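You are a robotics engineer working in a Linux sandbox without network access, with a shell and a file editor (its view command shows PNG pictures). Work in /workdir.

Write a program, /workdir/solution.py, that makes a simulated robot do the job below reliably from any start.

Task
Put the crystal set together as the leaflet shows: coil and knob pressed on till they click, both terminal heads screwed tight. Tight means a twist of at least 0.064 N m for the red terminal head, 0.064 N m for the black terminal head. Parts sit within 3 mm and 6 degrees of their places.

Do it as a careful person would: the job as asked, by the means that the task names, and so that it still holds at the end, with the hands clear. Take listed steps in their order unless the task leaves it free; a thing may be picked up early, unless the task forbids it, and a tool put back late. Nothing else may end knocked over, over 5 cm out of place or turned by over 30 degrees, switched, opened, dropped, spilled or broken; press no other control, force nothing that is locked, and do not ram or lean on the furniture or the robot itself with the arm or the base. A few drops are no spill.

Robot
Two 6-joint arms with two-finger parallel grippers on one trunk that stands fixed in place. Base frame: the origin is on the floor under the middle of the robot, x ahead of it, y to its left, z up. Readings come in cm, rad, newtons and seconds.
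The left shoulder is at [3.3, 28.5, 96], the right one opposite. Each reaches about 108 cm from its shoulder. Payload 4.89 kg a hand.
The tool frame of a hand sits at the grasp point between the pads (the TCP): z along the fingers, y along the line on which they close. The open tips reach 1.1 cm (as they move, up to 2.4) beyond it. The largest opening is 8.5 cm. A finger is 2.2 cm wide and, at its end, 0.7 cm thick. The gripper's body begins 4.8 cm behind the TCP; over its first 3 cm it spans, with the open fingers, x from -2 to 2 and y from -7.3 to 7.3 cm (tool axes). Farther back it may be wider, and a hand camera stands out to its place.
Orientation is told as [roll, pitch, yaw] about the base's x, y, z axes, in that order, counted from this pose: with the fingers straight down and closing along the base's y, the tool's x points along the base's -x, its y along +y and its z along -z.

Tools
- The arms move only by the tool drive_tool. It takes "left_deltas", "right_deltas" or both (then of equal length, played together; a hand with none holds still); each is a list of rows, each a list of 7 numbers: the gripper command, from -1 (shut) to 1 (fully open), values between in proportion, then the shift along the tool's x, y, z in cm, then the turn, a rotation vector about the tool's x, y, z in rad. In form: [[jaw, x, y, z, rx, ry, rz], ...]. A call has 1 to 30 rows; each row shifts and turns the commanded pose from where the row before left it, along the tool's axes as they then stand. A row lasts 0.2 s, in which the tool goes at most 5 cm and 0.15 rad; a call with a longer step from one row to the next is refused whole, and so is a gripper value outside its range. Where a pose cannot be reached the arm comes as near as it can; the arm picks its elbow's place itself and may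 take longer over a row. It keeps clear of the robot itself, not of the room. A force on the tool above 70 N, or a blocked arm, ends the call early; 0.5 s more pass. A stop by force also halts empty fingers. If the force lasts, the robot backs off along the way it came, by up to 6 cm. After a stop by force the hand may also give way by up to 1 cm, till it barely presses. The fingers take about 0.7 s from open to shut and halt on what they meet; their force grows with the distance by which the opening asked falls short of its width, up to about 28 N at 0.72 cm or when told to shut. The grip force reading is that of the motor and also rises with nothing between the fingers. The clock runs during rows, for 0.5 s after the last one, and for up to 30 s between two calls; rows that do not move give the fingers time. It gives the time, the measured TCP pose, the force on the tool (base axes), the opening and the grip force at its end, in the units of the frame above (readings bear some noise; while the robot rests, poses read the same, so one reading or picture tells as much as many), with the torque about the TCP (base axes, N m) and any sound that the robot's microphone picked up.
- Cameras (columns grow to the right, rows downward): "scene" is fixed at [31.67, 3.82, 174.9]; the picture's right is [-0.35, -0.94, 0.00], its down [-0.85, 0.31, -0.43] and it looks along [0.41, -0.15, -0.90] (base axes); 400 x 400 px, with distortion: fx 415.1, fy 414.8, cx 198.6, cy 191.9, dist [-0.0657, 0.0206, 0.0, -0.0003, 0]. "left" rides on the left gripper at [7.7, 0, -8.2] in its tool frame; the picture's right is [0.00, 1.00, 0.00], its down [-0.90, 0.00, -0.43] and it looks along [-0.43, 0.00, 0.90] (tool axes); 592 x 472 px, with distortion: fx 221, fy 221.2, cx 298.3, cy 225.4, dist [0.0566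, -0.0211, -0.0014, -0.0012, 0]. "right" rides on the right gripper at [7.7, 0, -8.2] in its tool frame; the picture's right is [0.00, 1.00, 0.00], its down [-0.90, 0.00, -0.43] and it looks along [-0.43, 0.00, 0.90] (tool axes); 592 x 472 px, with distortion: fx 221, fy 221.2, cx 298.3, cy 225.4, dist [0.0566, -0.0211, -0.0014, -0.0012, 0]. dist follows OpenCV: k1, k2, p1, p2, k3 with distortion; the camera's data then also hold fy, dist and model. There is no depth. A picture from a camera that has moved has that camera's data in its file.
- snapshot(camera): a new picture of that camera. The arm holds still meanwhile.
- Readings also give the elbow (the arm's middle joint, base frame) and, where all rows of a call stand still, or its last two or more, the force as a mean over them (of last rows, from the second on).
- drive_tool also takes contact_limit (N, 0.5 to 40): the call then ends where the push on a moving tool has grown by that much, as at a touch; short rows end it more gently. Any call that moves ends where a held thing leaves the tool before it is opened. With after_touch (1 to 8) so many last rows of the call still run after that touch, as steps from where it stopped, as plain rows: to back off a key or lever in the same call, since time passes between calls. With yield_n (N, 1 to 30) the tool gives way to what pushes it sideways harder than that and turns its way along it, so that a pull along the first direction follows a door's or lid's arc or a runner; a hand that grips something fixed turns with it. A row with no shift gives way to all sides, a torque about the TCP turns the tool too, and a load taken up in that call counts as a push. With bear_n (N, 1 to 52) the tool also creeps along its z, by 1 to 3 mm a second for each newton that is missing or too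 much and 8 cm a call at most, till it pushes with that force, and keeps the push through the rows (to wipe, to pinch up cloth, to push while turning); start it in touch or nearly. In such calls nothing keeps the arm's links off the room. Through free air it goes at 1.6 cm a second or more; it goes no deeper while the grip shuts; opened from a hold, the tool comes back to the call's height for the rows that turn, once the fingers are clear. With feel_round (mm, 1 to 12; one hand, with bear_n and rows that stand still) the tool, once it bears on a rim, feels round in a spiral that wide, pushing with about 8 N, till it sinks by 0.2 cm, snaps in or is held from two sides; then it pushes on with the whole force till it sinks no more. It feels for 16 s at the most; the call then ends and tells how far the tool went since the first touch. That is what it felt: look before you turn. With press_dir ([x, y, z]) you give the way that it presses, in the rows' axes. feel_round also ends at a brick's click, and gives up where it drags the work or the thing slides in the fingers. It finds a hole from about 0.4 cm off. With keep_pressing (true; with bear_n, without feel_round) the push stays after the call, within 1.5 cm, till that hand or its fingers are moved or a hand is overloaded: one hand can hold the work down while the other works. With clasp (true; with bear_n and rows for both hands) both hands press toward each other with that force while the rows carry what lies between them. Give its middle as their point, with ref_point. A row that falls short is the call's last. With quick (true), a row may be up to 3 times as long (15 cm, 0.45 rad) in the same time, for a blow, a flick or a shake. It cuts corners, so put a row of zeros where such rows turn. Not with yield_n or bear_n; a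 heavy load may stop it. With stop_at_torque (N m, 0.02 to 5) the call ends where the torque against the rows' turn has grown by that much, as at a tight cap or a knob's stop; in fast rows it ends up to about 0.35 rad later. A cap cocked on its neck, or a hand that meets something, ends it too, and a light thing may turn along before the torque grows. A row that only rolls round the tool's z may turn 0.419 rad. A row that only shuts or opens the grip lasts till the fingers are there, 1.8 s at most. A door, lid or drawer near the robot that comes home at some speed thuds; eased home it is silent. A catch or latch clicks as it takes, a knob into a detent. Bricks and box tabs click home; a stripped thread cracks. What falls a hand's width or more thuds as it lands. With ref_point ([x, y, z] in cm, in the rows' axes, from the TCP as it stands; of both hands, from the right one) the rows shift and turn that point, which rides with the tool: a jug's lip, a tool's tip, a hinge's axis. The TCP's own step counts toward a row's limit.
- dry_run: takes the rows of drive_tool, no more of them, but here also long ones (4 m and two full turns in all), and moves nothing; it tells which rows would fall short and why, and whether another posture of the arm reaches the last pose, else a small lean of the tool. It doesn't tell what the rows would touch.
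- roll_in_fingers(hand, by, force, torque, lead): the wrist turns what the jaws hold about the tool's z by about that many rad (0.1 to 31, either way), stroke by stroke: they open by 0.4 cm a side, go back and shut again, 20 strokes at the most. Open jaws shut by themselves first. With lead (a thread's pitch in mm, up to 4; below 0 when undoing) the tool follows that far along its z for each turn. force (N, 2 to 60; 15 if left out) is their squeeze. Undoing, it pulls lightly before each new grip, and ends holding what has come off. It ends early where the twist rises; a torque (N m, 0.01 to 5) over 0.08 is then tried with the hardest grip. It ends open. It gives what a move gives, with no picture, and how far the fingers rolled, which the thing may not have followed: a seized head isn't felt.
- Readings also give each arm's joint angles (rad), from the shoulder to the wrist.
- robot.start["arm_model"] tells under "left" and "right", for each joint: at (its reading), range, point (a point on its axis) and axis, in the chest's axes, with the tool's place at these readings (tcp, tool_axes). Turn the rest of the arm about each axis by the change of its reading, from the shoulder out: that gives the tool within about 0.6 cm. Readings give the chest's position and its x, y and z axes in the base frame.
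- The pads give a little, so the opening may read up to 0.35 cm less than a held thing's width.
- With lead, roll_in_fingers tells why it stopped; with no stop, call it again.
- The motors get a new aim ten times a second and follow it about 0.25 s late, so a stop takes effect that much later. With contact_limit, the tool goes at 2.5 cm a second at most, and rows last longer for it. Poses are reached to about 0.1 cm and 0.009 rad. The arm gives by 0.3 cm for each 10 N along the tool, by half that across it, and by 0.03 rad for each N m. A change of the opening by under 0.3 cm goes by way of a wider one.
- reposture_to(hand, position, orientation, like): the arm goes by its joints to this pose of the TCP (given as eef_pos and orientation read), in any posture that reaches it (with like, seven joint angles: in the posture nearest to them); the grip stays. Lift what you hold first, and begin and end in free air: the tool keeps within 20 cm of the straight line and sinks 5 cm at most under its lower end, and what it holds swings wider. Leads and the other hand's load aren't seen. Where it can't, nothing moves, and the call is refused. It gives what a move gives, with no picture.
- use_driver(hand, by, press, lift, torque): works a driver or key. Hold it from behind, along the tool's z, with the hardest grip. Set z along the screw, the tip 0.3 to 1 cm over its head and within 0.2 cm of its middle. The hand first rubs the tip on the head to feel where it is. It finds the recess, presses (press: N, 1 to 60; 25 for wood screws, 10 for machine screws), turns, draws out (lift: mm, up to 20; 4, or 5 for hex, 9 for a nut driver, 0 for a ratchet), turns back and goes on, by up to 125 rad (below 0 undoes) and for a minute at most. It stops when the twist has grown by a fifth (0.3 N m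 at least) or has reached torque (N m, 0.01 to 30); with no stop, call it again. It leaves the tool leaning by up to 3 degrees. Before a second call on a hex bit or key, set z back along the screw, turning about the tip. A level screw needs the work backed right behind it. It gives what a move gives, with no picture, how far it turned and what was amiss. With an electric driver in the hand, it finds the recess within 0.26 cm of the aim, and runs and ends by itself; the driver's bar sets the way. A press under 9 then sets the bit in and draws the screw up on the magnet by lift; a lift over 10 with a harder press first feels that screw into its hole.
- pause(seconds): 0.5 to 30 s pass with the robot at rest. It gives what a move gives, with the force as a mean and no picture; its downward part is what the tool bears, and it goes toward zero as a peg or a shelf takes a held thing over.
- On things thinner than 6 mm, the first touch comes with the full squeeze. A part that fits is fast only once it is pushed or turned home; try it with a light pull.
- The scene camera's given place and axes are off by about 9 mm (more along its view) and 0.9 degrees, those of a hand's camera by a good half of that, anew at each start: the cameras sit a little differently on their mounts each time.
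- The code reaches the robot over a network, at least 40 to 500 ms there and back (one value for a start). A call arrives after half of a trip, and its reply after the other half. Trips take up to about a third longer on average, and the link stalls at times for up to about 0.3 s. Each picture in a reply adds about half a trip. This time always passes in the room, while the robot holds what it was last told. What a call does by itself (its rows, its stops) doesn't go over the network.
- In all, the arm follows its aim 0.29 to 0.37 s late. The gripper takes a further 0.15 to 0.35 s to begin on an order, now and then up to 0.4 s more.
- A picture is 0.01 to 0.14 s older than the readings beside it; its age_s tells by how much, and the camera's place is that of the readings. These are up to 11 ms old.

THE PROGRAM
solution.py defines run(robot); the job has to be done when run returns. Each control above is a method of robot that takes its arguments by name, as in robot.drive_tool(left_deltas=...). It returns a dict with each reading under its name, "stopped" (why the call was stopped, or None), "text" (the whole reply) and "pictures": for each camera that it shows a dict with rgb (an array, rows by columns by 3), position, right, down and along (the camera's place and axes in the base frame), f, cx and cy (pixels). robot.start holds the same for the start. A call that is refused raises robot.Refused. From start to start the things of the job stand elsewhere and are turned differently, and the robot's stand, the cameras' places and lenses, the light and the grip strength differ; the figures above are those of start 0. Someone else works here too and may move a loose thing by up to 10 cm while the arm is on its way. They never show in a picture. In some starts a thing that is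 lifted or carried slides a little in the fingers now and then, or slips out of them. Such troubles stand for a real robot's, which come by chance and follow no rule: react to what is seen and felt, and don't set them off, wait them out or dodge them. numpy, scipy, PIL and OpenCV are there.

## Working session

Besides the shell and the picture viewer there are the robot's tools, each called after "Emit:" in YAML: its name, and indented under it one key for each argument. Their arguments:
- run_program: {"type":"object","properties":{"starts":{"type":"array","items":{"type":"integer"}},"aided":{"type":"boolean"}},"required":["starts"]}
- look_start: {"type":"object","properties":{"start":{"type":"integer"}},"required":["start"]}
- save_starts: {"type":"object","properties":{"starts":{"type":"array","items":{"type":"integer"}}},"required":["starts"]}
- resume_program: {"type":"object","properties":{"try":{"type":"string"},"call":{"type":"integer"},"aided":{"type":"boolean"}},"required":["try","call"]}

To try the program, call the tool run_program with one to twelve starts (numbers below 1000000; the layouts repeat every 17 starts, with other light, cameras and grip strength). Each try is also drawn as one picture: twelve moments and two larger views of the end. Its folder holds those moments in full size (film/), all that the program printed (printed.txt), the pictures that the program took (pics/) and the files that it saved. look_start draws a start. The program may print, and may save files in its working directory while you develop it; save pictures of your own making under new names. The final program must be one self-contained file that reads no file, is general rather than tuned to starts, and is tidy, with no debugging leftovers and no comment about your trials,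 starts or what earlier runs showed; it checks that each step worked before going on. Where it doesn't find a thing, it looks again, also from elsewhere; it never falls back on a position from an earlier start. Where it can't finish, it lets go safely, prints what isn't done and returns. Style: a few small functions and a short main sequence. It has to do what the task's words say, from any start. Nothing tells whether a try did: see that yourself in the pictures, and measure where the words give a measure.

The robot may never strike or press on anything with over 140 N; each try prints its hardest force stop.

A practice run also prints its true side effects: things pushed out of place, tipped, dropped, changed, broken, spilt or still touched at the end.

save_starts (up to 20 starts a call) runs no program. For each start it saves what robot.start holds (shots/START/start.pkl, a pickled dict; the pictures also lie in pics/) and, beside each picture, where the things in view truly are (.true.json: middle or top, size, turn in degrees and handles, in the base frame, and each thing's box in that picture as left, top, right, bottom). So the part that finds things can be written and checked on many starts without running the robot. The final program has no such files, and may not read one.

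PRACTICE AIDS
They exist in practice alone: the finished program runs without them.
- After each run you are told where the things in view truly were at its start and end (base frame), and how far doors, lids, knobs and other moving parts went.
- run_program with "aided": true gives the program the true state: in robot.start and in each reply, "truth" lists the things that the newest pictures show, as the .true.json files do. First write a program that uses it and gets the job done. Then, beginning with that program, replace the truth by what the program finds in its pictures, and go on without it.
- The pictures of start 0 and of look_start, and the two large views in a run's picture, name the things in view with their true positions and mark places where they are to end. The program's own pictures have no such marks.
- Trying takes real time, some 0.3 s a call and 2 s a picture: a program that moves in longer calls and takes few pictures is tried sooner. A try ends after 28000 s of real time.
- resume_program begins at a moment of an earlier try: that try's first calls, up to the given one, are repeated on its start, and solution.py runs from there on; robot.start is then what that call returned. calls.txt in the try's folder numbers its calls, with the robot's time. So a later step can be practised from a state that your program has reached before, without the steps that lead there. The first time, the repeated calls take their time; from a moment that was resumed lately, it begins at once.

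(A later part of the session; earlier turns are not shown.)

View /workdir/my/scenes.png

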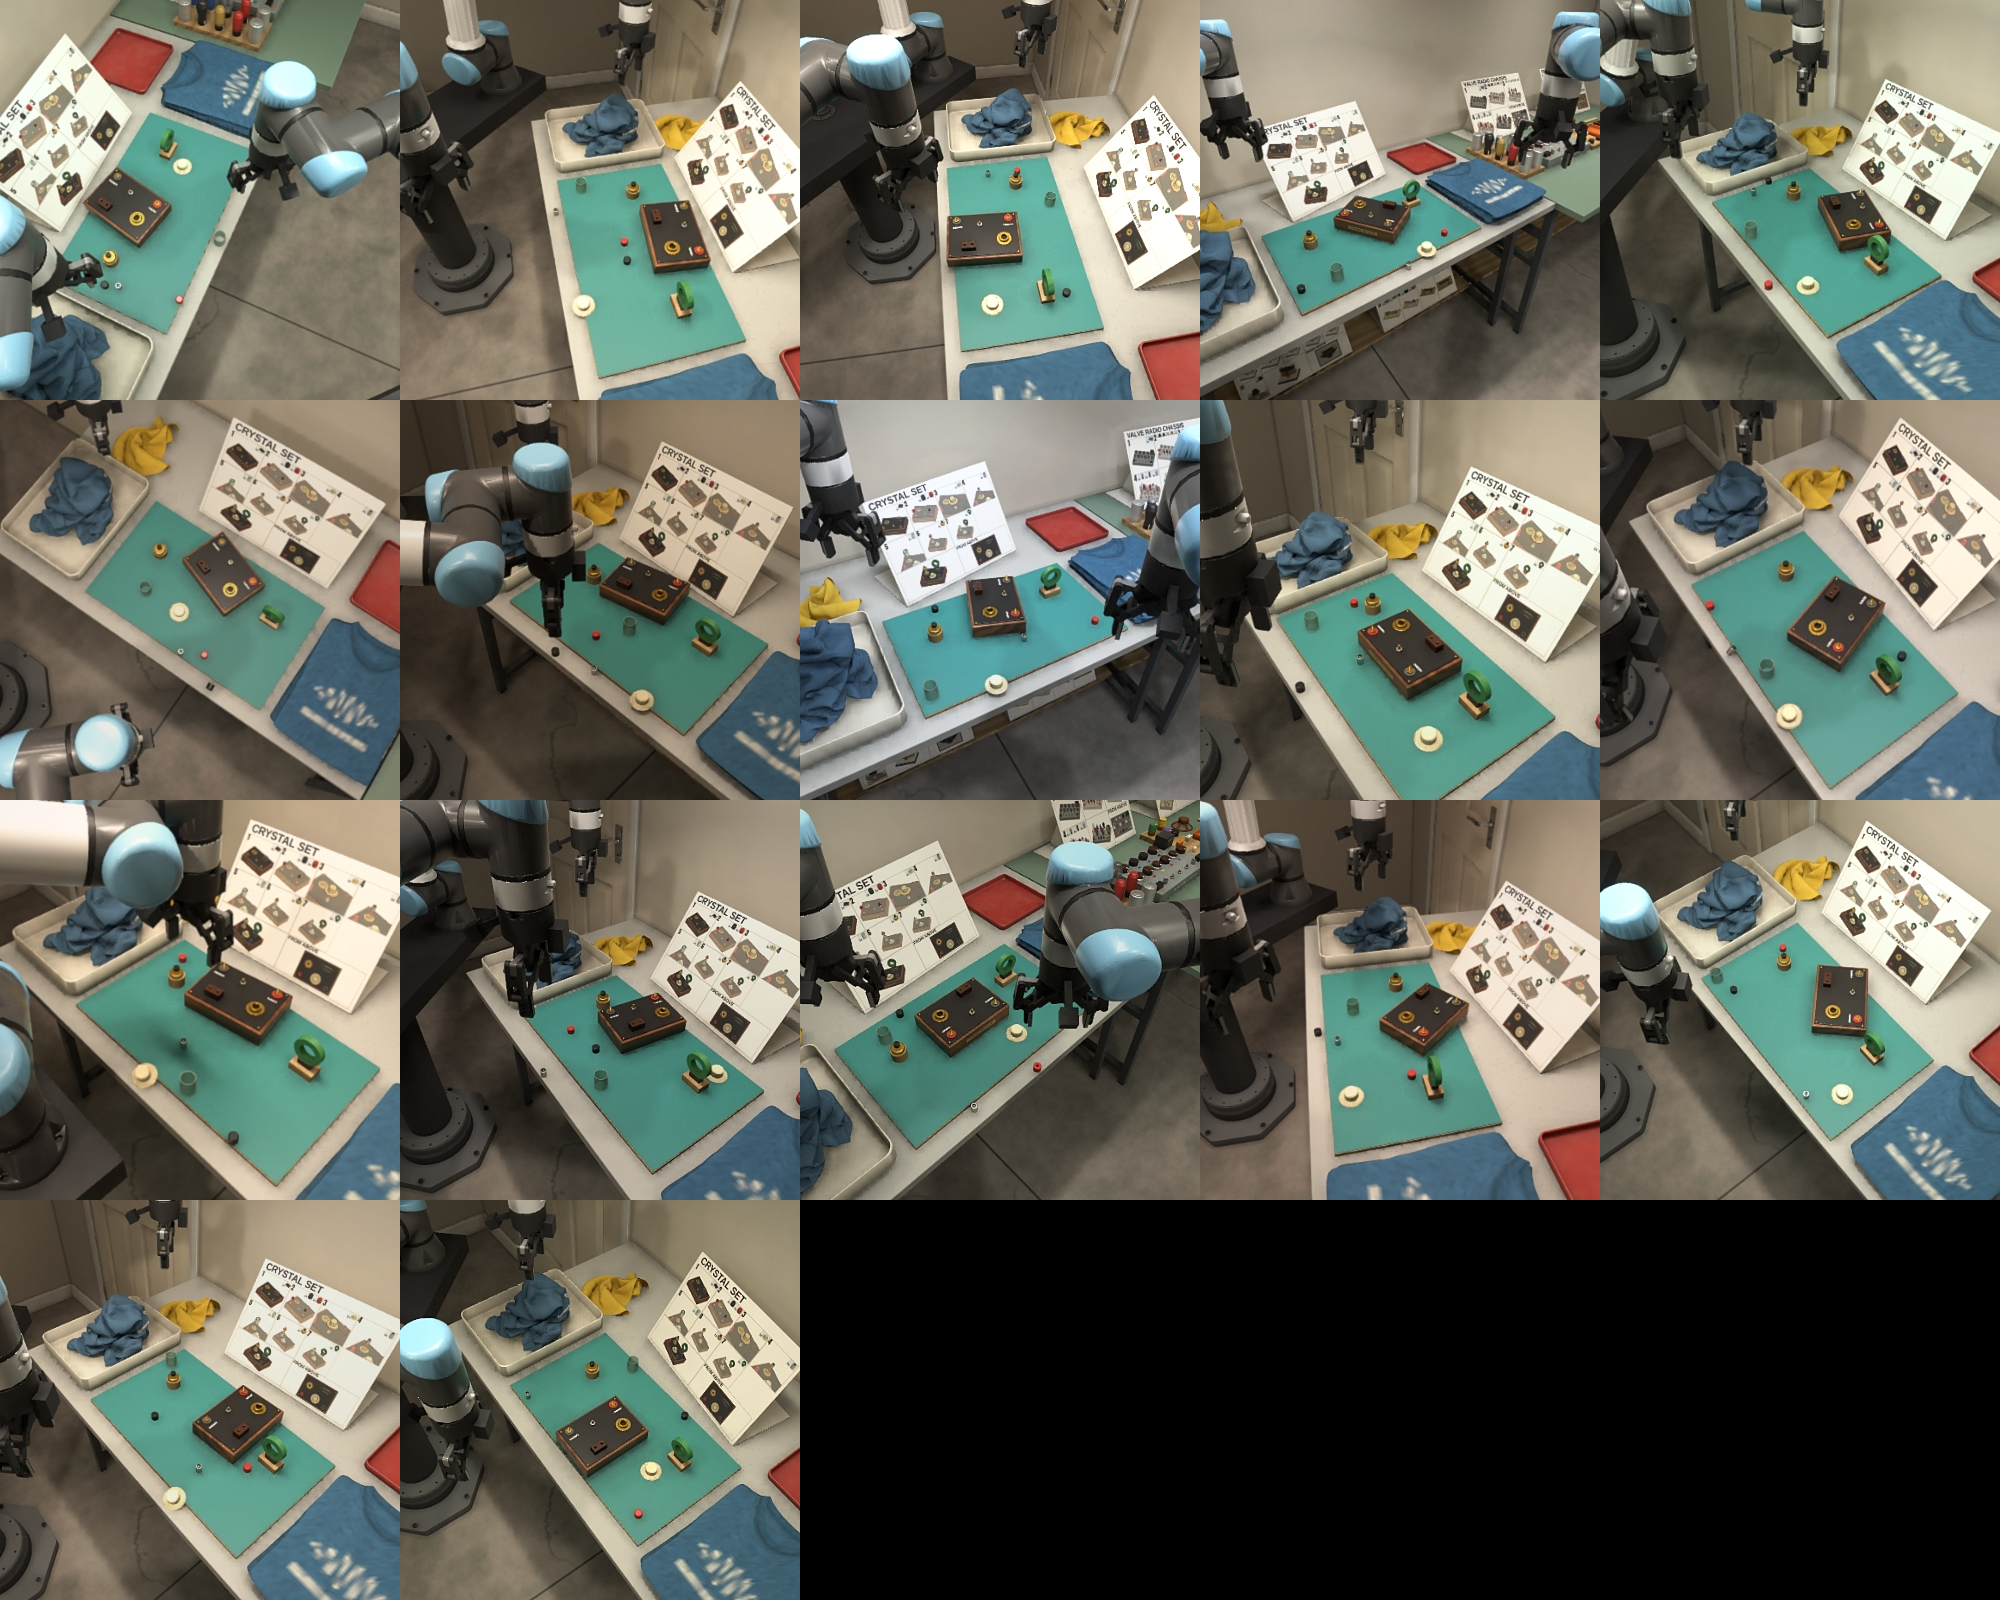

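```bash
cd /workdir; python3 -c "
import json,pickle
names=['crystal set','crystal cup','glass tube','whisker cap','green ring coil','cream skirted knob','red terminal head','black terminal head','teal job board']
T={}
allnames=set()
for i in range(17):
    T[i]={}
    for c in ['scene','left','right']:
        for t in json.load(open(f'shots/{i}/pics/000_{c}.true.json'))['things']:
            T[i][t['name']]=t; allnames.add(t['name'])
print(allnames)
for n in names:
    print(n)
    for i in range(17):
        t=T[i].get(n)
        print('  ',i,None if t is None else {k:v for k,v in t.items() if k not in('name','box')})
for i in range(17):
    d=pickle.load(open(f'shots/{i}/start.pkl','rb'))
    print(i,d['left_eef_pos'],d['right_eef_pos'],d['pictures']['scene']['position'],d['pictures']['scene']['f'],d['pictures']['left']['f'],d['pictures']['left']['rgb'].shape,d['pictures']['scene']['rgb'].shape, d['chest position'])
"
```

```text
{'wash basket', 'yellow duster', 'black terminal head', 'crystal set', 'blue t-shirt', 'glass tube', 'whisker cap', 'crystal cup', 'cream skirted knob', 'teal job board', 'folded blue t-shirt', 'crystal set leaflet', 'green ring coil', 'red terminal head'}
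crystal set
   0 {'centre': [79.4, 5.5, 78.3], 'size': [19.0, 13.6, 6.4], 'yaw': 33.0, 'tilt': 0, 'foot_top_z': [75.1, 81.5]}
   1 {'centre': [87.8, 15.3, 78.3], 'size': [19.0, 13.6, 6.4], 'yaw': 129.0, 'tilt': 0, 'foot_top_z': [75.1, 81.5]}
   2 {'centre': [68.5, -5.5, 78.3], 'size': [19.0, 13.6, 6.4], 'yaw': -139.0, 'tilt': 0, 'foot_top_z': [75.1, 81.5]}
   3 {'centre': [77.7, 9.3, 78.3], 'size': [19.0, 13.6, 6.4], 'yaw': -102.0, 'tilt': 0, 'foot_top_z': [75.1, 81.5]}
   4 {'centre': [82.6, 0.1, 78.3], 'size': [19.0, 13.6, 6.4], 'yaw': 117.0, 'tilt': 0, 'foot_top_z': [75.1, 81.5]}
   5 {'centre': [90.8, 10.5, 78.3], 'size': [19.0, 13.6, 6.4], 'yaw': 115.0, 'tilt': 0, 'foot_top_z': [75.1, 81.5]}
   6 {'centre': [81.0, 13.7, 78.3], 'size': [19.0, 13.6, 6.4], 'yaw': 145.0, 'tilt': 0, 'foot_top_z': [75.1, 81.5]}
   7 {'centre': [89.0, 8.9, 78.3], 'size': [19.0, 13.6, 6.4], 'yaw': 25.0, 'tilt': 0, 'foot_top_z': [75.1, 81.5]}
   8 {'centre': [79.1, 0.4, 78.3], 'size': [19.0, 13.6, 6.4], 'yaw': -46.0, 'tilt': 0, 'foot_top_z': [75.1, 81.5]}
   9 {'centre': [80.6, 0.0, 78.3], 'size': [19.0, 13.6, 6.4], 'yaw': 64.0, 'tilt': 0, 'foot_top_z': [75.1, 81.5]}
   10 {'centre': [56.7, -42.8, 78.3], 'size': [19.0, 13.6, 6.4], 'yaw': 99.0, 'tilt': 0, 'foot_top_z': [75.1, 81.5]}
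   11 {'centre': [80.0, 0.5, 78.3], 'size': [19.0, 13.6, 6.4], 'yaw': -143.0, 'tilt': 0, 'foot_top_z': [75.1, 81.5]}
   12 {'centre': [75.7, 2.8, 78.3], 'size': [19.0, 13.6, 6.4], 'yaw': -45.0, 'tilt': 0, 'foot_top_z': [75.1, 81.5]}
   13 {'centre': [78.6, 16.1, 78.3], 'size': [19.0, 13.6, 6.4], 'yaw': 84.0, 'tilt': 0, 'foot_top_z': [75.1, 81.5]}
   14 {'centre': [90.3, 8.7, 78.3], 'size': [19.0, 13.6, 6.4], 'yaw': 91.0, 'tilt': 0, 'foot_top_z': [75.1, 81.5]}
   15 {'centre': [86.0, 13.4, 78.3], 'size': [19.0, 13.6, 6.4], 'yaw': -131.0, 'tilt': 0, 'foot_top_z': [75.1, 81.5]}
   16 {'centre': [74.6, -13.5, 78.3], 'size': [19.0, 13.6, 6.4], 'yaw': -134.0, 'tilt': 0, 'foot_top_z': [75.1, 81.5]}
crystal cup
   0 {'centre': [60.1, 13.5, 76.3], 'size': [1.4, 1.4, 2.4], 'yaw': -116.0, 'tilt': 0, 'foot_top_z': [75.1, 77.4]}
   1 {'centre': [56.9, 6.9, 75.2], 'size': [1.4, 1.4, 2.4], 'yaw': -150.0, 'tilt': 0, 'foot_top_z': [74.0, 76.3]}
   2 {'centre': [54.6, 14.1, 76.3], 'size': [1.4, 1.4, 2.4], 'yaw': 32.0, 'tilt': 0, 'foot_top_z': [75.1, 77.4]}
   3 {'centre': [61.9, -4.0, 75.2], 'size': [1.4, 1.4, 2.4], 'yaw': -72.0, 'tilt': 0, 'foot_top_z': [74.0, 76.3]}
   4 {'centre': [53.5, 7.9, 76.3], 'size': [1.4, 1.4, 2.4], 'yaw': -95.0, 'tilt': 0, 'foot_top_z': [75.1, 77.4]}
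   5 {'centre': [75.9, -8.1, 76.3], 'size': [1.4, 1.4, 2.4], 'yaw': 129.0, 'tilt': 0, 'foot_top_z': [75.1, 77.4]}
   6 {'centre': [67.9, -9.9, 75.2], 'size': [1.4, 1.4, 2.4], 'yaw': 153.0, 'tilt': 0, 'foot_top_z': [74.0, 76.3]}
   7 {'centre': [80.7, -1.5, 76.3], 'size': [1.4, 1.4, 2.4], 'yaw': -128.0, 'tilt': 0, 'foot_top_z': [75.1, 77.4]}
   8 {'centre': [69.5, -2.8, 76.3], 'size': [1.4, 1.4, 2.4], 'yaw': -178.0, 'tilt': 0, 'foot_top_z': [75.1, 77.4]}
   9 {'centre': [59.1, -9.8, 75.3], 'size': [1.4, 1.4, 2.4], 'yaw': -151.0, 'tilt': 41, 'foot_top_z': [73.9, 76.7]}
   10 {'centre': [40.9, -42.6, 76.3], 'size': [1.4, 1.4, 2.4], 'yaw': 11.0, 'tilt': 0, 'foot_top_z': [75.1, 77.4]}
   11 {'centre': [59.4, -19.2, 75.2], 'size': [1.4, 1.4, 2.4], 'yaw': 71.0, 'tilt': 0, 'foot_top_z': [74.0, 76.3]}
   12 {'centre': [52.0, -1.6, 75.2], 'size': [1.4, 1.4, 2.4], 'yaw': 9.0, 'tilt': 0, 'foot_top_z': [74.0, 76.3]}
   13 {'centre': [65.2, -1.6, 76.3], 'size': [1.4, 1.4, 2.4], 'yaw': 29.0, 'tilt': 0, 'foot_top_z': [75.1, 77.4]}
   14 {'centre': [83.9, -17.8, 76.3], 'size': [1.4, 1.4, 2.4], 'yaw': 128.0, 'tilt': 0, 'foot_top_z': [75.1, 77.4]}
   15 {'centre': [77.1, -0.1, 76.3], 'size': [1.4, 1.4, 2.4], 'yaw': 21.0, 'tilt': 0, 'foot_top_z': [75.1, 77.4]}
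   16 {'centre': [52.9, -3.8, 76.3], 'size': [1.4, 1.4, 2.4], 'yaw': -174.0, 'tilt': 0, 'foot_top_z': [75.1, 77.4]}
glass tube
   0 {'centre': [63.1, -14.1, 76.0], 'size': [3.1, 3.0, 4.0], 'yaw': -86.0, 'tilt': 0, 'foot_top_z': [74.0, 78.0]}
   1 {'centre': [58.3, 17.3, 77.1], 'size': [3.1, 3.0, 4.0], 'yaw': 170.0, 'tilt': 0, 'foot_top_z': [75.1, 79.1]}
   2 {'centre': [75.6, 16.3, 77.1], 'size': [3.1, 3.0, 4.0], 'yaw': 26.0, 'tilt': 0, 'foot_top_z': [75.1, 79.1]}
   3 {'centre': [54.2, 12.2, 77.1], 'size': [3.1, 3.0, 4.0], 'yaw': 5.0, 'tilt': 0, 'foot_top_z': [75.1, 79.1]}
   4 {'centre': [58.0, -9.8, 77.1], 'size': [3.1, 3.0, 4.0], 'yaw': -94.0, 'tilt': 0, 'foot_top_z': [75.1, 79.1]}
   5 {'centre': [69.7, 10.2, 77.1], 'size': [3.1, 3.0, 4.0], 'yaw': -35.0, 'tilt': 0, 'foot_top_z': [75.1, 79.1]}
   6 {'centre': [76.4, 1.3, 77.1], 'size': [3.1, 3.0, 4.0], 'yaw': -46.0, 'tilt': 0, 'foot_top_z': [75.1, 79.1]}
   7 {'centre': [58.8, 13.8, 77.1], 'size': [3.1, 3.0, 4.0], 'yaw': -31.0, 'tilt': 0, 'foot_top_z': [75.1, 79.1]}
   8 {'centre': [56.0, 6.0, 77.1], 'size': [3.1, 3.0, 4.0], 'yaw': 21.0, 'tilt': 0, 'foot_top_z': [75.1, 79.1]}
   9 {'centre': [67.8, -13.9, 77.1], 'size': [3.1, 3.0, 4.0], 'yaw': -100.0, 'tilt': 0, 'foot_top_z': [75.1, 79.1]}
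   10 {'centre': [34.5, -50.6, 77.1], 'size': [3.1, 3.0, 4.0], 'yaw': 114.0, 'tilt': 0, 'foot_top_z': [75.1, 79.1]}
   11 {'centre': [73.2, -20.7, 77.1], 'size': [3.1, 3.0, 4.0], 'yaw': 42.0, 'tilt': 0, 'foot_top_z': [75.1, 79.1]}
   12 {'centre': [69.0, 20.8, 77.1], 'size': [3.1, 3.0, 4.0], 'yaw': 66.0, 'tilt': 0, 'foot_top_z': [75.1, 79.1]}
   13 {'centre': [61.2, 9.2, 77.1], 'size': [3.1, 3.0, 4.0], 'yaw': 102.0, 'tilt': 0, 'foot_top_z': [75.1, 79.1]}
   14 {'centre': [56.7, 13.1, 77.1], 'size': [3.1, 3.0, 4.0], 'yaw': -101.0, 'tilt': 0, 'foot_top_z': [75.1, 79.1]}
   15 {'centre': [66.6, 35.6, 77.1], 'size': [3.1, 3.0, 4.0], 'yaw': -135.0, 'tilt': 0, 'foot_top_z': [75.1, 79.1]}
   16 {'centre': [79.2, 10.6, 77.1], 'size': [3.1, 3.0, 4.0], 'yaw': -155.0, 'tilt': 0, 'foot_top_z': [75.1, 79.1]}
whisker cap
   0 {'centre': [67.4, 13.5, 78.0], 'size': [3.2, 3.2, 4.2], 'yaw': -44.0, 'tilt': 0, 'foot_top_z': [75.9, 80.1]}
   1 {'centre': [71.8, 23.7, 78.0], 'size': [3.2, 3.2, 4.2], 'yaw': -45.0, 'tilt': 0, 'foot_top_z': [75.9, 80.1]}
   2 {'centre': [63.6, 16.2, 78.0], 'size': [3.2, 3.2, 4.2], 'yaw': -45.0, 'tilt': 0, 'foot_top_z': [75.9, 80.1]}
   3 {'centre': [64.7, 23.7, 78.0], 'size': [3.2, 3.2, 4.2], 'yaw': -45.0, 'tilt': 0, 'foot_top_z': [75.9, 80.1]}
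   4 {'centre': [64.7, 9.5, 78.0], 'size': [3.2, 3.2, 4.2], 'yaw': -45.0, 'tilt': 0, 'foot_top_z': [75.9, 80.1]}
   5 {'centre': [75.2, 20.2, 78.0], 'size': [3.2, 3.2, 4.2], 'yaw': -45.0, 'tilt': 0, 'foot_top_z': [75.9, 80.1]}
   6 {'centre': [68.2, 20.2, 78.0], 'size': [3.2, 3.2, 4.2], 'yaw': -45.0, 'tilt': 0, 'foot_top_z': [75.9, 80.1]}
   7 {'centre': [75.3, 20.2, 78.0], 'size': [3.2, 3.2, 4.2], 'yaw': -45.0, 'tilt': 0, 'foot_top_z': [75.9, 80.1]}
   8 {'centre': [68.3, 14.4, 78.0], 'size': [3.2, 3.2, 4.2], 'yaw': -46.0, 'tilt': 0, 'foot_top_z': [75.9, 80.1]}
   9 {'centre': [66.9, 12.7, 78.0], 'size': [3.2, 3.2, 4.2], 'yaw': -47.0, 'tilt': 0, 'foot_top_z': [75.9, 80.1]}
   10 {'centre': [52.5, -27.9, 78.0], 'size': [3.2, 3.2, 4.2], 'yaw': -90.0, 'tilt': 0, 'foot_top_z': [75.9, 80.1]}
   11 {'centre': [68.6, 7.9, 78.0], 'size': [3.2, 3.2, 4.2], 'yaw': -45.0, 'tilt': 0, 'foot_top_z': [75.9, 80.1]}
   12 {'centre': [64.7, 16.6, 78.0], 'size': [3.2, 3.2, 4.2], 'yaw': -45.0, 'tilt': 0, 'foot_top_z': [75.9, 80.1]}
   13 {'centre': [64.7, 23.7, 78.0], 'size': [3.2, 3.2, 4.2], 'yaw': -45.0, 'tilt': 0, 'foot_top_z': [75.9, 80.1]}
   14 {'centre': [74.2, 19.6, 78.0], 'size': [3.2, 3.2, 4.2], 'yaw': -47.0, 'tilt': 0, 'foot_top_z': [75.9, 80.1]}
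   15 {'centre': [68.2, 27.2, 78.0], 'size': [3.2, 3.2, 4.2], 'yaw': -45.0, 'tilt': 0, 'foot_top_z': [75.9, 80.1]}
   16 {'centre': [68.5, 6.9, 78.0], 'size': [3.2, 3.2, 4.2], 'yaw': -44.0, 'tilt': 0, 'foot_top_z': [75.9, 80.1]}
green ring coil
   0 {'centre': [93.1, -10.3, 79.8], 'size': [6.0, 1.6, 8.8], 'yaw': -44.0, 'tilt': 0, 'foot_top_z': [75.4, 84.2]}
   1 {'centre': [97.2, -0.4, 79.8], 'size': [6.0, 1.6, 8.8], 'yaw': -45.0, 'tilt': 0, 'foot_top_z': [75.4, 84.2]}
   2 {'centre': [89.1, -7.7, 79.8], 'size': [6.0, 1.6, 8.8], 'yaw': -45.0, 'tilt': 0, 'foot_top_z': [75.4, 84.2]}
   3 {'centre': [90.2, -0.4, 79.8], 'size': [6.0, 1.6, 8.8], 'yaw': -45.0, 'tilt': 0, 'foot_top_z': [75.4, 84.2]}
   4 {'centre': [90.2, -14.5, 79.8], 'size': [6.0, 1.6, 8.8], 'yaw': -45.0, 'tilt': 0, 'foot_top_z': [75.4, 84.2]}
   5 {'centre': [100.7, -3.8, 79.8], 'size': [6.0, 1.6, 8.8], 'yaw': -45.0, 'tilt': 0, 'foot_top_z': [75.4, 84.2]}
   6 {'centre': [93.7, -3.9, 79.8], 'size': [6.0, 1.6, 8.8], 'yaw': -45.0, 'tilt': 0, 'foot_top_z': [75.4, 84.2]}
   7 {'centre': [100.8, -3.9, 79.8], 'size': [6.0, 1.6, 8.8], 'yaw': -45.0, 'tilt': 0, 'foot_top_z': [75.4, 84.2]}
   8 {'centre': [93.4, -10.1, 79.8], 'size': [6.0, 1.6, 8.8], 'yaw': -46.0, 'tilt': 0, 'foot_top_z': [75.4, 84.2]}
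   9 {'centre': [91.8, -12.0, 79.8], 'size': [6.0, 1.6, 8.8], 'yaw': -47.0, 'tilt': 0, 'foot_top_z': [75.4, 84.2]}
   10 {'centre': [53.7, -62.9, 79.8], 'size': [6.0, 1.6, 8.8], 'yaw': -90.0, 'tilt': 0, 'foot_top_z': [75.4, 84.2]}
   11 {'centre': [94.0, -16.2, 79.8], 'size': [6.0, 1.6, 8.8], 'yaw': -45.0, 'tilt': 0, 'foot_top_z': [75.4, 84.2]}
   12 {'centre': [90.2, -7.4, 79.8], 'size': [6.0, 1.6, 8.8], 'yaw': -45.0, 'tilt': 0, 'foot_top_z': [75.4, 84.2]}
   13 {'centre': [90.2, -0.4, 79.8], 'size': [6.0, 1.6, 8.8], 'yaw': -45.0, 'tilt': 0, 'foot_top_z': [75.4, 84.2]}
   14 {'centre': [98.9, -5.1, 79.8], 'size': [6.0, 1.6, 8.8], 'yaw': -47.0, 'tilt': 0, 'foot_top_z': [75.4, 84.2]}
   15 {'centre': [93.7, 3.2, 79.8], 'size': [6.0, 1.6, 8.8], 'yaw': -45.0, 'tilt': 0, 'foot_top_z': [75.4, 84.2]}
   16 {'centre': [94.4, -16.6, 79.8], 'size': [6.0, 1.6, 8.8], 'yaw': -44.0, 'tilt': 0, 'foot_top_z': [75.4, 84.2]}
cream skirted knob
   0 {'centre': [87.0, -12.3, 76.1], 'size': [5.2, 5.2, 2.0], 'yaw': -109.0, 'tilt': 0, 'foot_top_z': [75.1, 77.1]}
   1 {'centre': [78.4, -11.7, 76.1], 'size': [5.2, 5.2, 2.0], 'yaw': -161.0, 'tilt': 0, 'foot_top_z': [75.1, 77.1]}
   2 {'centre': [80.6, -17.7, 76.1], 'size': [5.2, 5.2, 2.0], 'yaw': 11.0, 'tilt': 0, 'foot_top_z': [75.1, 77.1]}
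   3 {'centre': [68.7, -7.8, 76.1], 'size': [5.2, 5.2, 2.0], 'yaw': 180.0, 'tilt': 0, 'foot_top_z': [75.1, 77.1]}
   4 {'centre': [75.6, -24.1, 76.1], 'size': [5.2, 5.2, 2.0], 'yaw': 127.0, 'tilt': 0, 'foot_top_z': [75.1, 77.1]}
   5 {'centre': [77.4, 2.7, 76.1], 'size': [5.2, 5.2, 2.0], 'yaw': 17.0, 'tilt': 0, 'foot_top_z': [75.1, 77.1]}
   6 {'centre': [78.0, -18.2, 76.1], 'size': [5.2, 5.2, 2.0], 'yaw': 150.0, 'tilt': 0, 'foot_top_z': [75.1, 77.1]}
   7 {'centre': [65.7, 1.2, 76.1], 'size': [5.2, 5.2, 2.0], 'yaw': -77.0, 'tilt': 0, 'foot_top_z': [75.1, 77.1]}
   8 {'centre': [85.8, -18.4, 76.1], 'size': [5.2, 5.2, 2.0], 'yaw': -91.0, 'tilt': 0, 'foot_top_z': [75.1, 77.1]}
   9 {'centre': [73.9, -22.2, 76.1], 'size': [5.2, 5.2, 2.0], 'yaw': -111.0, 'tilt': 0, 'foot_top_z': [75.1, 77.1]}
   10 {'centre': [30.6, -42.3, 75.7], 'size': [5.2, 5.2, 2.0], 'yaw': 76.0, 'tilt': 16, 'foot_top_z': [73.8, 77.5]}
   11 {'centre': [99.0, -12.6, 76.1], 'size': [5.2, 5.2, 2.0], 'yaw': -99.0, 'tilt': 0, 'foot_top_z': [75.1, 77.1]}
   12 {'centre': [72.1, -10.4, 76.1], 'size': [5.2, 5.2, 2.0], 'yaw': -51.0, 'tilt': 0, 'foot_top_z': [75.1, 77.1]}
   13 {'centre': [77.1, -11.4, 76.1], 'size': [5.2, 5.2, 2.0], 'yaw': 135.0, 'tilt': 0, 'foot_top_z': [75.1, 77.1]}
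   14 {'centre': [92.4, -16.3, 76.1], 'size': [5.2, 5.2, 2.0], 'yaw': -167.0, 'tilt': 0, 'foot_top_z': [75.1, 77.1]}
   15 {'centre': [72.1, -7.5, 75.7], 'size': [5.2, 5.2, 2.0], 'yaw': -71.0, 'tilt': 17, 'foot_top_z': [73.7, 77.7]}
   16 {'centre': [87.9, -20.3, 76.1], 'size': [5.2, 5.2, 2.0], 'yaw': -27.0, 'tilt': 0, 'foot_top_z': [75.1, 77.1]}
red terminal head
   0 {'centre': [52.0, 0.7, 75.9], 'size': [1.9, 1.9, 1.6], 'yaw': -41.0, 'tilt': 0, 'foot_top_z': [75.1, 76.7]}
   1 {'centre': [78.0, 7.8, 75.9], 'size': [1.9, 1.9, 1.6], 'yaw': 109.0, 'tilt': 0, 'foot_top_z': [75.1, 76.7]}
   2 {'centre': [61.1, 20.7, 75.9], 'size': [1.9, 1.9, 1.6], 'yaw': -95.0, 'tilt': 0, 'foot_top_z': [75.1, 76.7]}
   3 {'centre': [76.3, -12.1, 75.9], 'size': [1.9, 1.9, 1.6], 'yaw': 44.0, 'tilt': 0, 'foot_top_z': [75.1, 76.7]}
   4 {'centre': [66.6, -25.3, 74.8], 'size': [1.9, 1.9, 1.6], 'yaw': -26.0, 'tilt': 0, 'foot_top_z': [74.0, 75.6]}
   5 {'centre': [81.7, -9.9, 75.9], 'size': [1.9, 1.9, 1.6], 'yaw': -60.0, 'tilt': 0, 'foot_top_z': [75.1, 76.7]}
   6 {'centre': [68.4, -0.1, 75.9], 'size': [1.9, 1.9, 1.6], 'yaw': -51.0, 'tilt': 0, 'foot_top_z': [75.1, 76.7]}
   7 {'centre': [92.2, -17.7, 75.9], 'size': [1.9, 1.9, 1.6], 'yaw': -133.0, 'tilt': 0, 'foot_top_z': [75.1, 76.7]}
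   8 {'centre': [63.5, 15.4, 75.9], 'size': [1.9, 1.9, 1.6], 'yaw': -113.0, 'tilt': 0, 'foot_top_z': [75.1, 76.7]}
   9 {'centre': [51.5, 0.4, 75.9], 'size': [1.9, 1.9, 1.6], 'yaw': -66.0, 'tilt': 0, 'foot_top_z': [75.1, 76.7]}
   10 {'centre': [58.8, -23.1, 75.9], 'size': [1.9, 1.9, 1.6], 'yaw': 179.0, 'tilt': 0, 'foot_top_z': [75.1, 76.7]}
   11 {'centre': [62.3, -4.5, 75.9], 'size': [1.9, 1.9, 1.6], 'yaw': 115.0, 'tilt': 0, 'foot_top_z': [75.1, 76.7]}
   12 {'centre': [62.6, -15.1, 74.8], 'size': [1.9, 1.9, 1.6], 'yaw': -47.0, 'tilt': 180, 'foot_top_z': [74.0, 75.7]}
   13 {'centre': [84.8, -0.1, 75.9], 'size': [1.9, 1.9, 1.6], 'yaw': -114.0, 'tilt': 0, 'foot_top_z': [75.1, 76.7]}
   14 {'centre': [73.1, 25.1, 75.9], 'size': [1.9, 1.9, 1.6], 'yaw': 24.0, 'tilt': 0, 'foot_top_z': [75.1, 76.7]}
   15 {'centre': [88.2, 1.1, 75.9], 'size': [1.9, 1.9, 1.6], 'yaw': -167.0, 'tilt': 0, 'foot_top_z': [75.1, 76.7]}
   16 {'centre': [86.2, -32.2, 75.9], 'size': [1.9, 1.9, 1.6], 'yaw': -162.0, 'tilt': 0, 'foot_top_z': [75.1, 76.7]}
black terminal head
   0 {'centre': [61.7, 16.7, 75.9], 'size': [1.9, 1.9, 1.6], 'yaw': 88.0, 'tilt': 0, 'foot_top_z': [75.1, 76.7]}
   1 {'centre': [81.2, 3.5, 75.9], 'size': [1.9, 1.9, 1.6], 'yaw': 62.0, 'tilt': 0, 'foot_top_z': [75.1, 76.7]}
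   2 {'centre': [93.4, -5.0, 75.9], 'size': [1.9, 1.9, 1.6], 'yaw': 59.0, 'tilt': 0, 'foot_top_z': [75.1, 76.7]}
   3 {'centre': [48.8, 19.2, 75.9], 'size': [1.9, 1.9, 1.6], 'yaw': 176.0, 'tilt': 0, 'foot_top_z': [75.1, 76.7]}
   4 {'centre': [55.9, 14.9, 75.9], 'size': [1.9, 1.9, 1.6], 'yaw': 106.0, 'tilt': 0, 'foot_top_z': [75.1, 76.7]}
   5 {'centre': [81.7, -18.1, 74.9], 'size': [1.9, 1.9, 1.6], 'yaw': 139.0, 'tilt': 90, 'foot_top_z': [73.8, 76.0]}
   6 {'centre': [58.9, -4.0, 74.8], 'size': [1.9, 1.9, 1.6], 'yaw': 64.0, 'tilt': 0, 'foot_top_z': [74.0, 75.6]}
   7 {'centre': [84.5, 24.4, 75.9], 'size': [1.9, 1.9, 1.6], 'yaw': -168.0, 'tilt': 0, 'foot_top_z': [75.1, 76.7]}
   8 {'centre': [59.0, -11.0, 74.8], 'size': [1.9, 1.9, 1.6], 'yaw': 80.0, 'tilt': 0, 'foot_top_z': [74.0, 75.6]}
   9 {'centre': [95.3, -5.5, 75.9], 'size': [1.9, 1.9, 1.6], 'yaw': 82.0, 'tilt': 0, 'foot_top_z': [75.1, 76.7]}
   10 {'centre': [33.1, -63.3, 75.9], 'size': [1.9, 1.9, 1.6], 'yaw': 77.0, 'tilt': 0, 'foot_top_z': [75.1, 76.7]}
   11 {'centre': [70.0, -10.1, 75.9], 'size': [1.9, 1.9, 1.6], 'yaw': -18.0, 'tilt': 0, 'foot_top_z': [75.1, 76.7]}
   12 {'centre': [77.0, 18.9, 75.9], 'size': [1.9, 1.9, 1.6], 'yaw': -157.0, 'tilt': 0, 'foot_top_z': [75.1, 76.7]}
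   13 {'centre': [58.2, -1.1, 74.8], 'size': [1.9, 1.9, 1.6], 'yaw': -78.0, 'tilt': 0, 'foot_top_z': [74.0, 75.6]}
   14 {'centre': [61.9, 9.8, 75.9], 'size': [1.9, 1.9, 1.6], 'yaw': 76.0, 'tilt': 0, 'foot_top_z': [75.1, 76.7]}
   15 {'centre': [64.8, 14.9, 75.9], 'size': [1.9, 1.9, 1.6], 'yaw': -27.0, 'tilt': 0, 'foot_top_z': [75.1, 76.7]}
   16 {'centre': [94.8, -3.2, 75.9], 'size': [1.9, 1.9, 1.6], 'yaw': 67.0, 'tilt': 0, 'foot_top_z': [75.1, 76.7]}
teal job board
   0 {'centre': [77.1, -1.6, 75.8], 'size': [56.0, 33.0, 3.7], 'yaw': -44.0, 'tilt': 0, 'foot_top_z': [74.0, 77.7]}
   1 None
   2 {'centre': [73.2, 1.1, 75.8], 'size': [56.0, 33.0, 3.7], 'yaw': -45.0, 'tilt': 0, 'foot_top_z': [74.0, 77.7]}
   3 {'centre': [74.2, 8.5, 75.8], 'size': [56.0, 33.0, 3.7], 'yaw': -45.0, 'tilt': 0, 'foot_top_z': [74.0, 77.7]}
   4 {'centre': [74.2, -5.7, 75.8], 'size': [56.0, 33.0, 3.7], 'yaw': -45.0, 'tilt': 0, 'foot_top_z': [74.0, 77.7]}
   5 None
   6 {'centre': [77.8, 4.9, 75.8], 'size': [56.0, 33.0, 3.7], 'yaw': -45.0, 'tilt': 0, 'foot_top_z': [74.0, 77.7]}
   7 None
   8 None
   9 {'centre': [76.1, -2.8, 75.8], 'size': [56.0, 33.0, 3.7], 'yaw': -47.0, 'tilt': 0, 'foot_top_z': [74.0, 77.7]}
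   10 {'centre': [48.6, -45.4, 75.8], 'size': [56.0, 33.0, 3.7], 'yaw': -90.0, 'tilt': 0, 'foot_top_z': [74.0, 77.7]}
   11 {'centre': [78.1, -7.3, 75.8], 'size': [56.0, 33.0, 3.7], 'yaw': -45.0, 'tilt': 0, 'foot_top_z': [74.0, 77.7]}
   12 {'centre': [74.2, 1.4, 75.8], 'size': [56.0, 33.0, 3.7], 'yaw': -45.0, 'tilt': 0, 'foot_top_z': [74.0, 77.7]}
   13 {'centre': [74.2, 8.5, 75.8], 'size': [56.0, 33.0, 3.7], 'yaw': -45.0, 'tilt': 0, 'foot_top_z': [74.0, 77.7]}
   14 None
   15 None
   16 None
0 [52.77, 18.85, 109.12] [62.73, -21.95, 103.12] [ 31.67   3.82 174.9 ] 415.1 221.0 (472, 592, 3) (400, 400, 3) [0.01, 0.0, 95.99]
1 [60.34, 39.65, 102.19] [53.02, -18.18, 102.76] [ 98.66 -38.7  153.44] 361.7 221.0 (472, 592, 3) (400, 400, 3) [-0.0, 0.01, 96.01]
2 [55.7, 33.9, 106.65] [62.13, -17.13, 103.62] [100.4  -42.02 155.18] 347.8 221.0 (472, 592, 3) (400, 400, 3) [0.0, 0.01, 95.98]
3 [64.8, 38.14, 101.23] [71.42, -32.86, 102.66] [ -0.25 -12.64 134.91] 327.7 221.0 (472, 592, 3) (400, 400, 3) [0.01, -0.01, 96.0]
4 [66.67, 17.11, 103.25] [50.53, -24.26, 109.89] [  90.88 -106.48  160.58] 513.1 221.0 (472, 592, 3) (400, 400, 3) [0.02, 0.02, 96.0]
5 [67.19, 37.03, 109.29] [62.82, -29.23, 105.94] [ 74.45 -33.27 210.31] 513.1 221.0 (472, 592, 3) (400, 400, 3) [0.01, -0.01, 96.02]
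6 [55.21, 28.28, 102.18] [61.65, -19.73, 104.49] [ 68.09 -81.75 167.89] 513.1 221.0 (472, 592, 3) (400, 400, 3) [0.01, -0.01, 96.0]
7 [62.47, 27.65, 107.33] [58.44, -25.18, 105.56] [ 14.17 -15.74 147.02] 398.2 221.0 (472, 592, 3) (400, 400, 3) [0.0, -0.02, 96.0]
8 [63.35, 32.84, 107.0] [64.45, -31.28, 107.12] [ 88.27 -63.57 142.42] 442.2 221.0 (472, 592, 3) (400, 400, 3) [-0.01, -0.01, 96.0]
9 [57.37, 25.89, 101.31] [57.6, -34.37, 110.22] [ 79.65 -55.09 158.04] 441.4 221.0 (472, 592, 3) (400, 400, 3) [-0.0, -0.01, 96.01]
10 [46.96, -6.76, 111.06] [41.09, -44.65, 102.38] [  0.93 -86.21 148.15] 467.5 221.0 (472, 592, 3) (400, 400, 3) [-0.01, -0.01, 96.0]
11 [62.27, 19.18, 105.85] [65.06, -30.77, 107.79] [ 83.86 -74.27 141.84] 378.4 221.0 (472, 592, 3) (400, 400, 3) [-0.01, 0.01, 96.01]
12 [53.19, 17.69, 107.38] [53.54, -16.5, 102.94] [  8.15  -8.08 157.28] 427.3 221.0 (472, 592, 3) (400, 400, 3) [-0.01, 0.01, 95.99]
13 [56.28, 25.43, 104.19] [66.6, -21.71, 101.78] [111.11 -44.21 141.44] 381.2 221.0 (472, 592, 3) (400, 400, 3) [-0.0, 0.0, 96.0]
14 [61.43, 37.58, 107.79] [59.39, -19.6, 111.27] [ 87.27 -62.25 190.3 ] 513.1 221.0 (472, 592, 3) (400, 400, 3) [-0.02, 0.0, 96.01]
15 [65.36, 45.11, 104.4] [53.53, -16.6, 104.7] [ 79.32 -50.03 152.81] 391.3 221.0 (472, 592, 3) (400, 400, 3) [0.01, -0.01, 96.01]
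16 [55.43, 8.36, 111.69] [55.89, -40.21, 109.67] [ 85.8  -80.51 186.7 ] 513.1 221.0 (472, 592, 3) (400, 400, 3) [0.01, 0.0, 96.01]
```

```bash
cd /workdir; cat > my/truth.py <<'EOF'
import json,pickle
def truth(i):
    T={}
    for c in ['scene','left','right']:
        for t in json.load(open(f'/workdir/shots/{i}/pics/000_{c}.true.json'))['things']:
            T[t['name']]=t
    return T
EOF
python3 -c "
import sys; sys.path.insert(0,'my')
from truth import *
for i in range(17):
    T=truth(i)
    for n in ['crystal set leaflet','wash basket','folded blue t-shirt']:
        print(i,T.get(n))
"; python3 -c "
from PIL import Image
W=Image.new('RGB',(1600,800))
a=Image.open('shots/8/pics/000_scene.png').crop((210,60,400,270)).resize((760,800),Image.LANCZOS)
b=Image.open('shots/10/pics/000_scene.png').crop((200,10,400,220)).resize((800,800),Image.LANCZOS)
W.paste(a,(0,0));W.paste(b,(800,0));W.save('my/leaf.png')"
```

```text
0 None
0 {'name': 'wash basket', 'centre': [47.4, 30.4, 76.5], 'size': [35.0, 27.0, 5.0], 'yaw': -135.0, 'tilt': 0, 'foot_top_z': [74.0, 79.0], 'box': [539, -47, 640, 210]}
0 None
1 {'name': 'crystal set leaflet', 'centre': [96.9, 36.7, 87.3], 'size': [42.0, 19.3, 26.5], 'yaw': -46.0, 'tilt': 0, 'foot_top_z': [74.0, 100.5], 'box': [475, 277, 639, 502]}
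1 {'name': 'wash basket', 'centre': [50.9, 41.0, 76.5], 'size': [35.0, 27.0, 5.0], 'yaw': -135.0, 'tilt': 0, 'foot_top_z': [74.0, 79.0], 'box': [552, 61, 639, 279]}
1 None
2 None
2 {'name': 'wash basket', 'centre': [43.8, 33.9, 76.5], 'size': [35.0, 27.0, 5.0], 'yaw': -135.0, 'tilt': 0, 'foot_top_z': [74.0, 79.0], 'box': [541, -47, 639, 187]}
2 None
3 {'name': 'crystal set leaflet', 'centre': [97.9, 31.7, 87.3], 'size': [42.0, 19.3, 26.5], 'yaw': -31.0, 'tilt': 0, 'foot_top_z': [74.0, 100.5], 'box': [486, 225, 640, 487]}
3 {'name': 'wash basket', 'centre': [43.8, 41.0, 76.5], 'size': [35.0, 27.0, 5.0], 'yaw': -135.0, 'tilt': 0, 'foot_top_z': [74.0, 79.0]}
3 {'name': 'folded blue t-shirt', 'centre': [105.9, -23.4, 76.9], 'size': [28.6, 37.2, 2.0], 'yaw': -44.0, 'tilt': 0, 'foot_top_z': [76.0, 77.9], 'box': [236, 251, 387, 392]}
4 {'name': 'crystal set leaflet', 'centre': [97.8, 21.3, 87.3], 'size': [42.0, 19.3, 26.5], 'yaw': -43.0, 'tilt': 0, 'foot_top_z': [74.0, 100.5], 'box': [376, 276, 639, 505]}
4 {'name': 'wash basket', 'centre': [43.8, 26.9, 76.5], 'size': [35.0, 27.0, 5.0], 'yaw': -135.0, 'tilt': 0, 'foot_top_z': [74.0, 79.0], 'box': [475, -37, 639, 247]}
4 None
5 None
5 {'name': 'wash basket', 'centre': [54.4, 37.5, 76.5], 'size': [35.0, 27.0, 5.0], 'yaw': -135.0, 'tilt': 0, 'foot_top_z': [74.0, 79.0], 'box': [594, 58, 640, 226]}
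5 None
6 None
6 {'name': 'wash basket', 'centre': [47.4, 37.5, 76.5], 'size': [35.0, 27.0, 5.0], 'yaw': -135.0, 'tilt': 0, 'foot_top_z': [74.0, 79.0], 'box': [542, -40, 640, 208]}
6 None
7 None
7 {'name': 'wash basket', 'centre': [54.4, 37.5, 76.5], 'size': [35.0, 27.0, 5.0], 'yaw': -135.0, 'tilt': 0, 'foot_top_z': [74.0, 79.0], 'box': [561, 59, 639, 265]}
7 None
8 {'name': 'crystal set leaflet', 'centre': [99.4, 26.1, 87.3], 'size': [42.0, 19.3, 26.5], 'yaw': -43.0, 'tilt': 0, 'foot_top_z': [74.0, 100.5], 'box': [454, 227, 640, 491]}
8 {'name': 'wash basket', 'centre': [47.4, 30.4, 76.5], 'size': [35.0, 27.0, 5.0], 'yaw': -135.0, 'tilt': 0, 'foot_top_z': [74.0, 79.0], 'box': [581, -22, 639, 177]}
8 None
9 {'name': 'crystal set leaflet', 'centre': [97.6, 25.6, 87.3], 'size': [42.0, 19.3, 26.5], 'yaw': -53.0, 'tilt': 0, 'foot_top_z': [74.0, 100.5], 'box': [456, 248, 639, 453]}
9 {'name': 'wash basket', 'centre': [47.4, 30.4, 76.5], 'size': [35.0, 27.0, 5.0], 'yaw': -135.0, 'tilt': 0, 'foot_top_z': [74.0, 79.0], 'box': [554, 9, 640, 221]}
9 None
10 None
10 {'name': 'wash basket', 'centre': [50.0, -2.0, 76.5], 'size': [35.0, 27.0, 5.0], 'yaw': -180.0, 'tilt': 0, 'foot_top_z': [74.0, 79.0], 'box': [438, 105, 637, 311]}
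10 None
11 None
11 {'name': 'wash basket', 'centre': [47.4, 23.3, 76.5], 'size': [35.0, 27.0, 5.0], 'yaw': -135.0, 'tilt': 0, 'foot_top_z': [74.0, 79.0], 'box': [524, -49, 639, 191]}
11 None
12 None
12 {'name': 'wash basket', 'centre': [43.8, 33.9, 76.5], 'size': [35.0, 27.0, 5.0], 'yaw': -135.0, 'tilt': 0, 'foot_top_z': [74.0, 79.0], 'box': [516, -37, 639, 243]}
12 None
13 None
13 {'name': 'wash basket', 'centre': [43.8, 41.0, 76.5], 'size': [35.0, 27.0, 5.0], 'yaw': -135.0, 'tilt': 0, 'foot_top_z': [74.0, 79.0]}
13 None
14 None
14 {'name': 'wash basket', 'centre': [54.4, 37.5, 76.5], 'size': [35.0, 27.0, 5.0], 'yaw': -135.0, 'tilt': 0, 'foot_top_z': [74.0, 79.0], 'box': [491, -11, 639, 245]}
14 None
15 None
15 {'name': 'wash basket', 'centre': [47.4, 44.5, 76.5], 'size': [35.0, 27.0, 5.0], 'yaw': -135.0, 'tilt': 0, 'foot_top_z': [74.0, 79.0], 'box': [563, 42, 639, 251]}
15 None
16 None
16 {'name': 'wash basket', 'centre': [47.4, 23.3, 76.5], 'size': [35.0, 27.0, 5.0], 'yaw': -135.0, 'tilt': 0, 'foot_top_z': [74.0, 79.0], 'box': [555, 16, 640, 228]}
16 None
```

View /workdir/my/leaf.png

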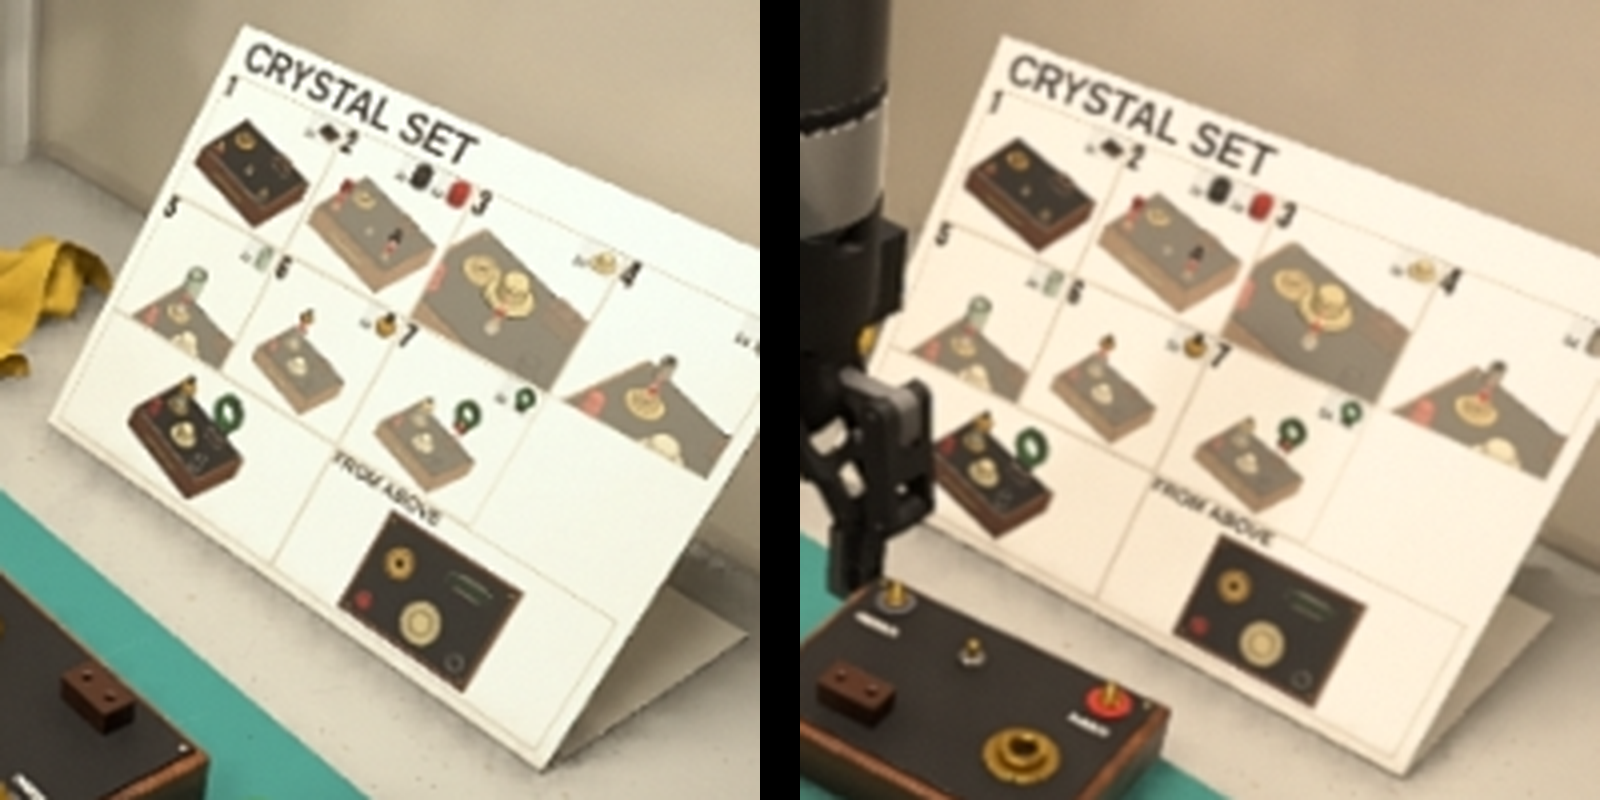

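Emit:
save_starts:
  starts: [22,26,27,29,32,39,43,44,46,49,17,18,1000,1001]

```text
shots/22: start.pkl, pics/000_scene.true.json, pics/000_right.true.json, pics/000_left.true.json
shots/26: start.pkl, pics/000_scene.true.json, pics/000_right.true.json, pics/000_left.true.json
shots/27: start.pkl, pics/000_scene.true.json, pics/000_right.true.json, pics/000_left.true.json
shots/29: start.pkl, pics/000_scene.true.json, pics/000_right.true.json, pics/000_left.true.json
shots/32: start.pkl, pics/000_scene.true.json, pics/000_right.true.json, pics/000_left.true.json
shots/39: start.pkl, pics/000_scene.true.json, pics/000_right.true.json, pics/000_left.true.json
shots/43: start.pkl, pics/000_scene.true.json, pics/000_right.true.json, pics/000_left.true.json
shots/44: start.pkl, pics/000_scene.true.json, pics/000_right.true.json, pics/000_left.true.json
shots/46: start.pkl, pics/000_scene.true.json, pics/000_right.true.json, pics/000_left.true.json
shots/49: start.pkl, pics/000_scene.true.json, pics/000_right.true.json, pics/000_left.true.json
shots/17: start.pkl, pics/000_scene.true.json, pics/000_right.true.json, pics/000_left.true.json
shots/18: start.pkl, pics/000_scene.true.json, pics/000_right.true.json, pics/000_left.true.json
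shots/1000: start.pkl, pics/000_scene.true.json, pics/000_right.true.json, pics/000_left.true.json
shots/1001: start.pkl, pics/000_scene.true.json, pics/000_right.true.json, pics/000_left.true.json
```

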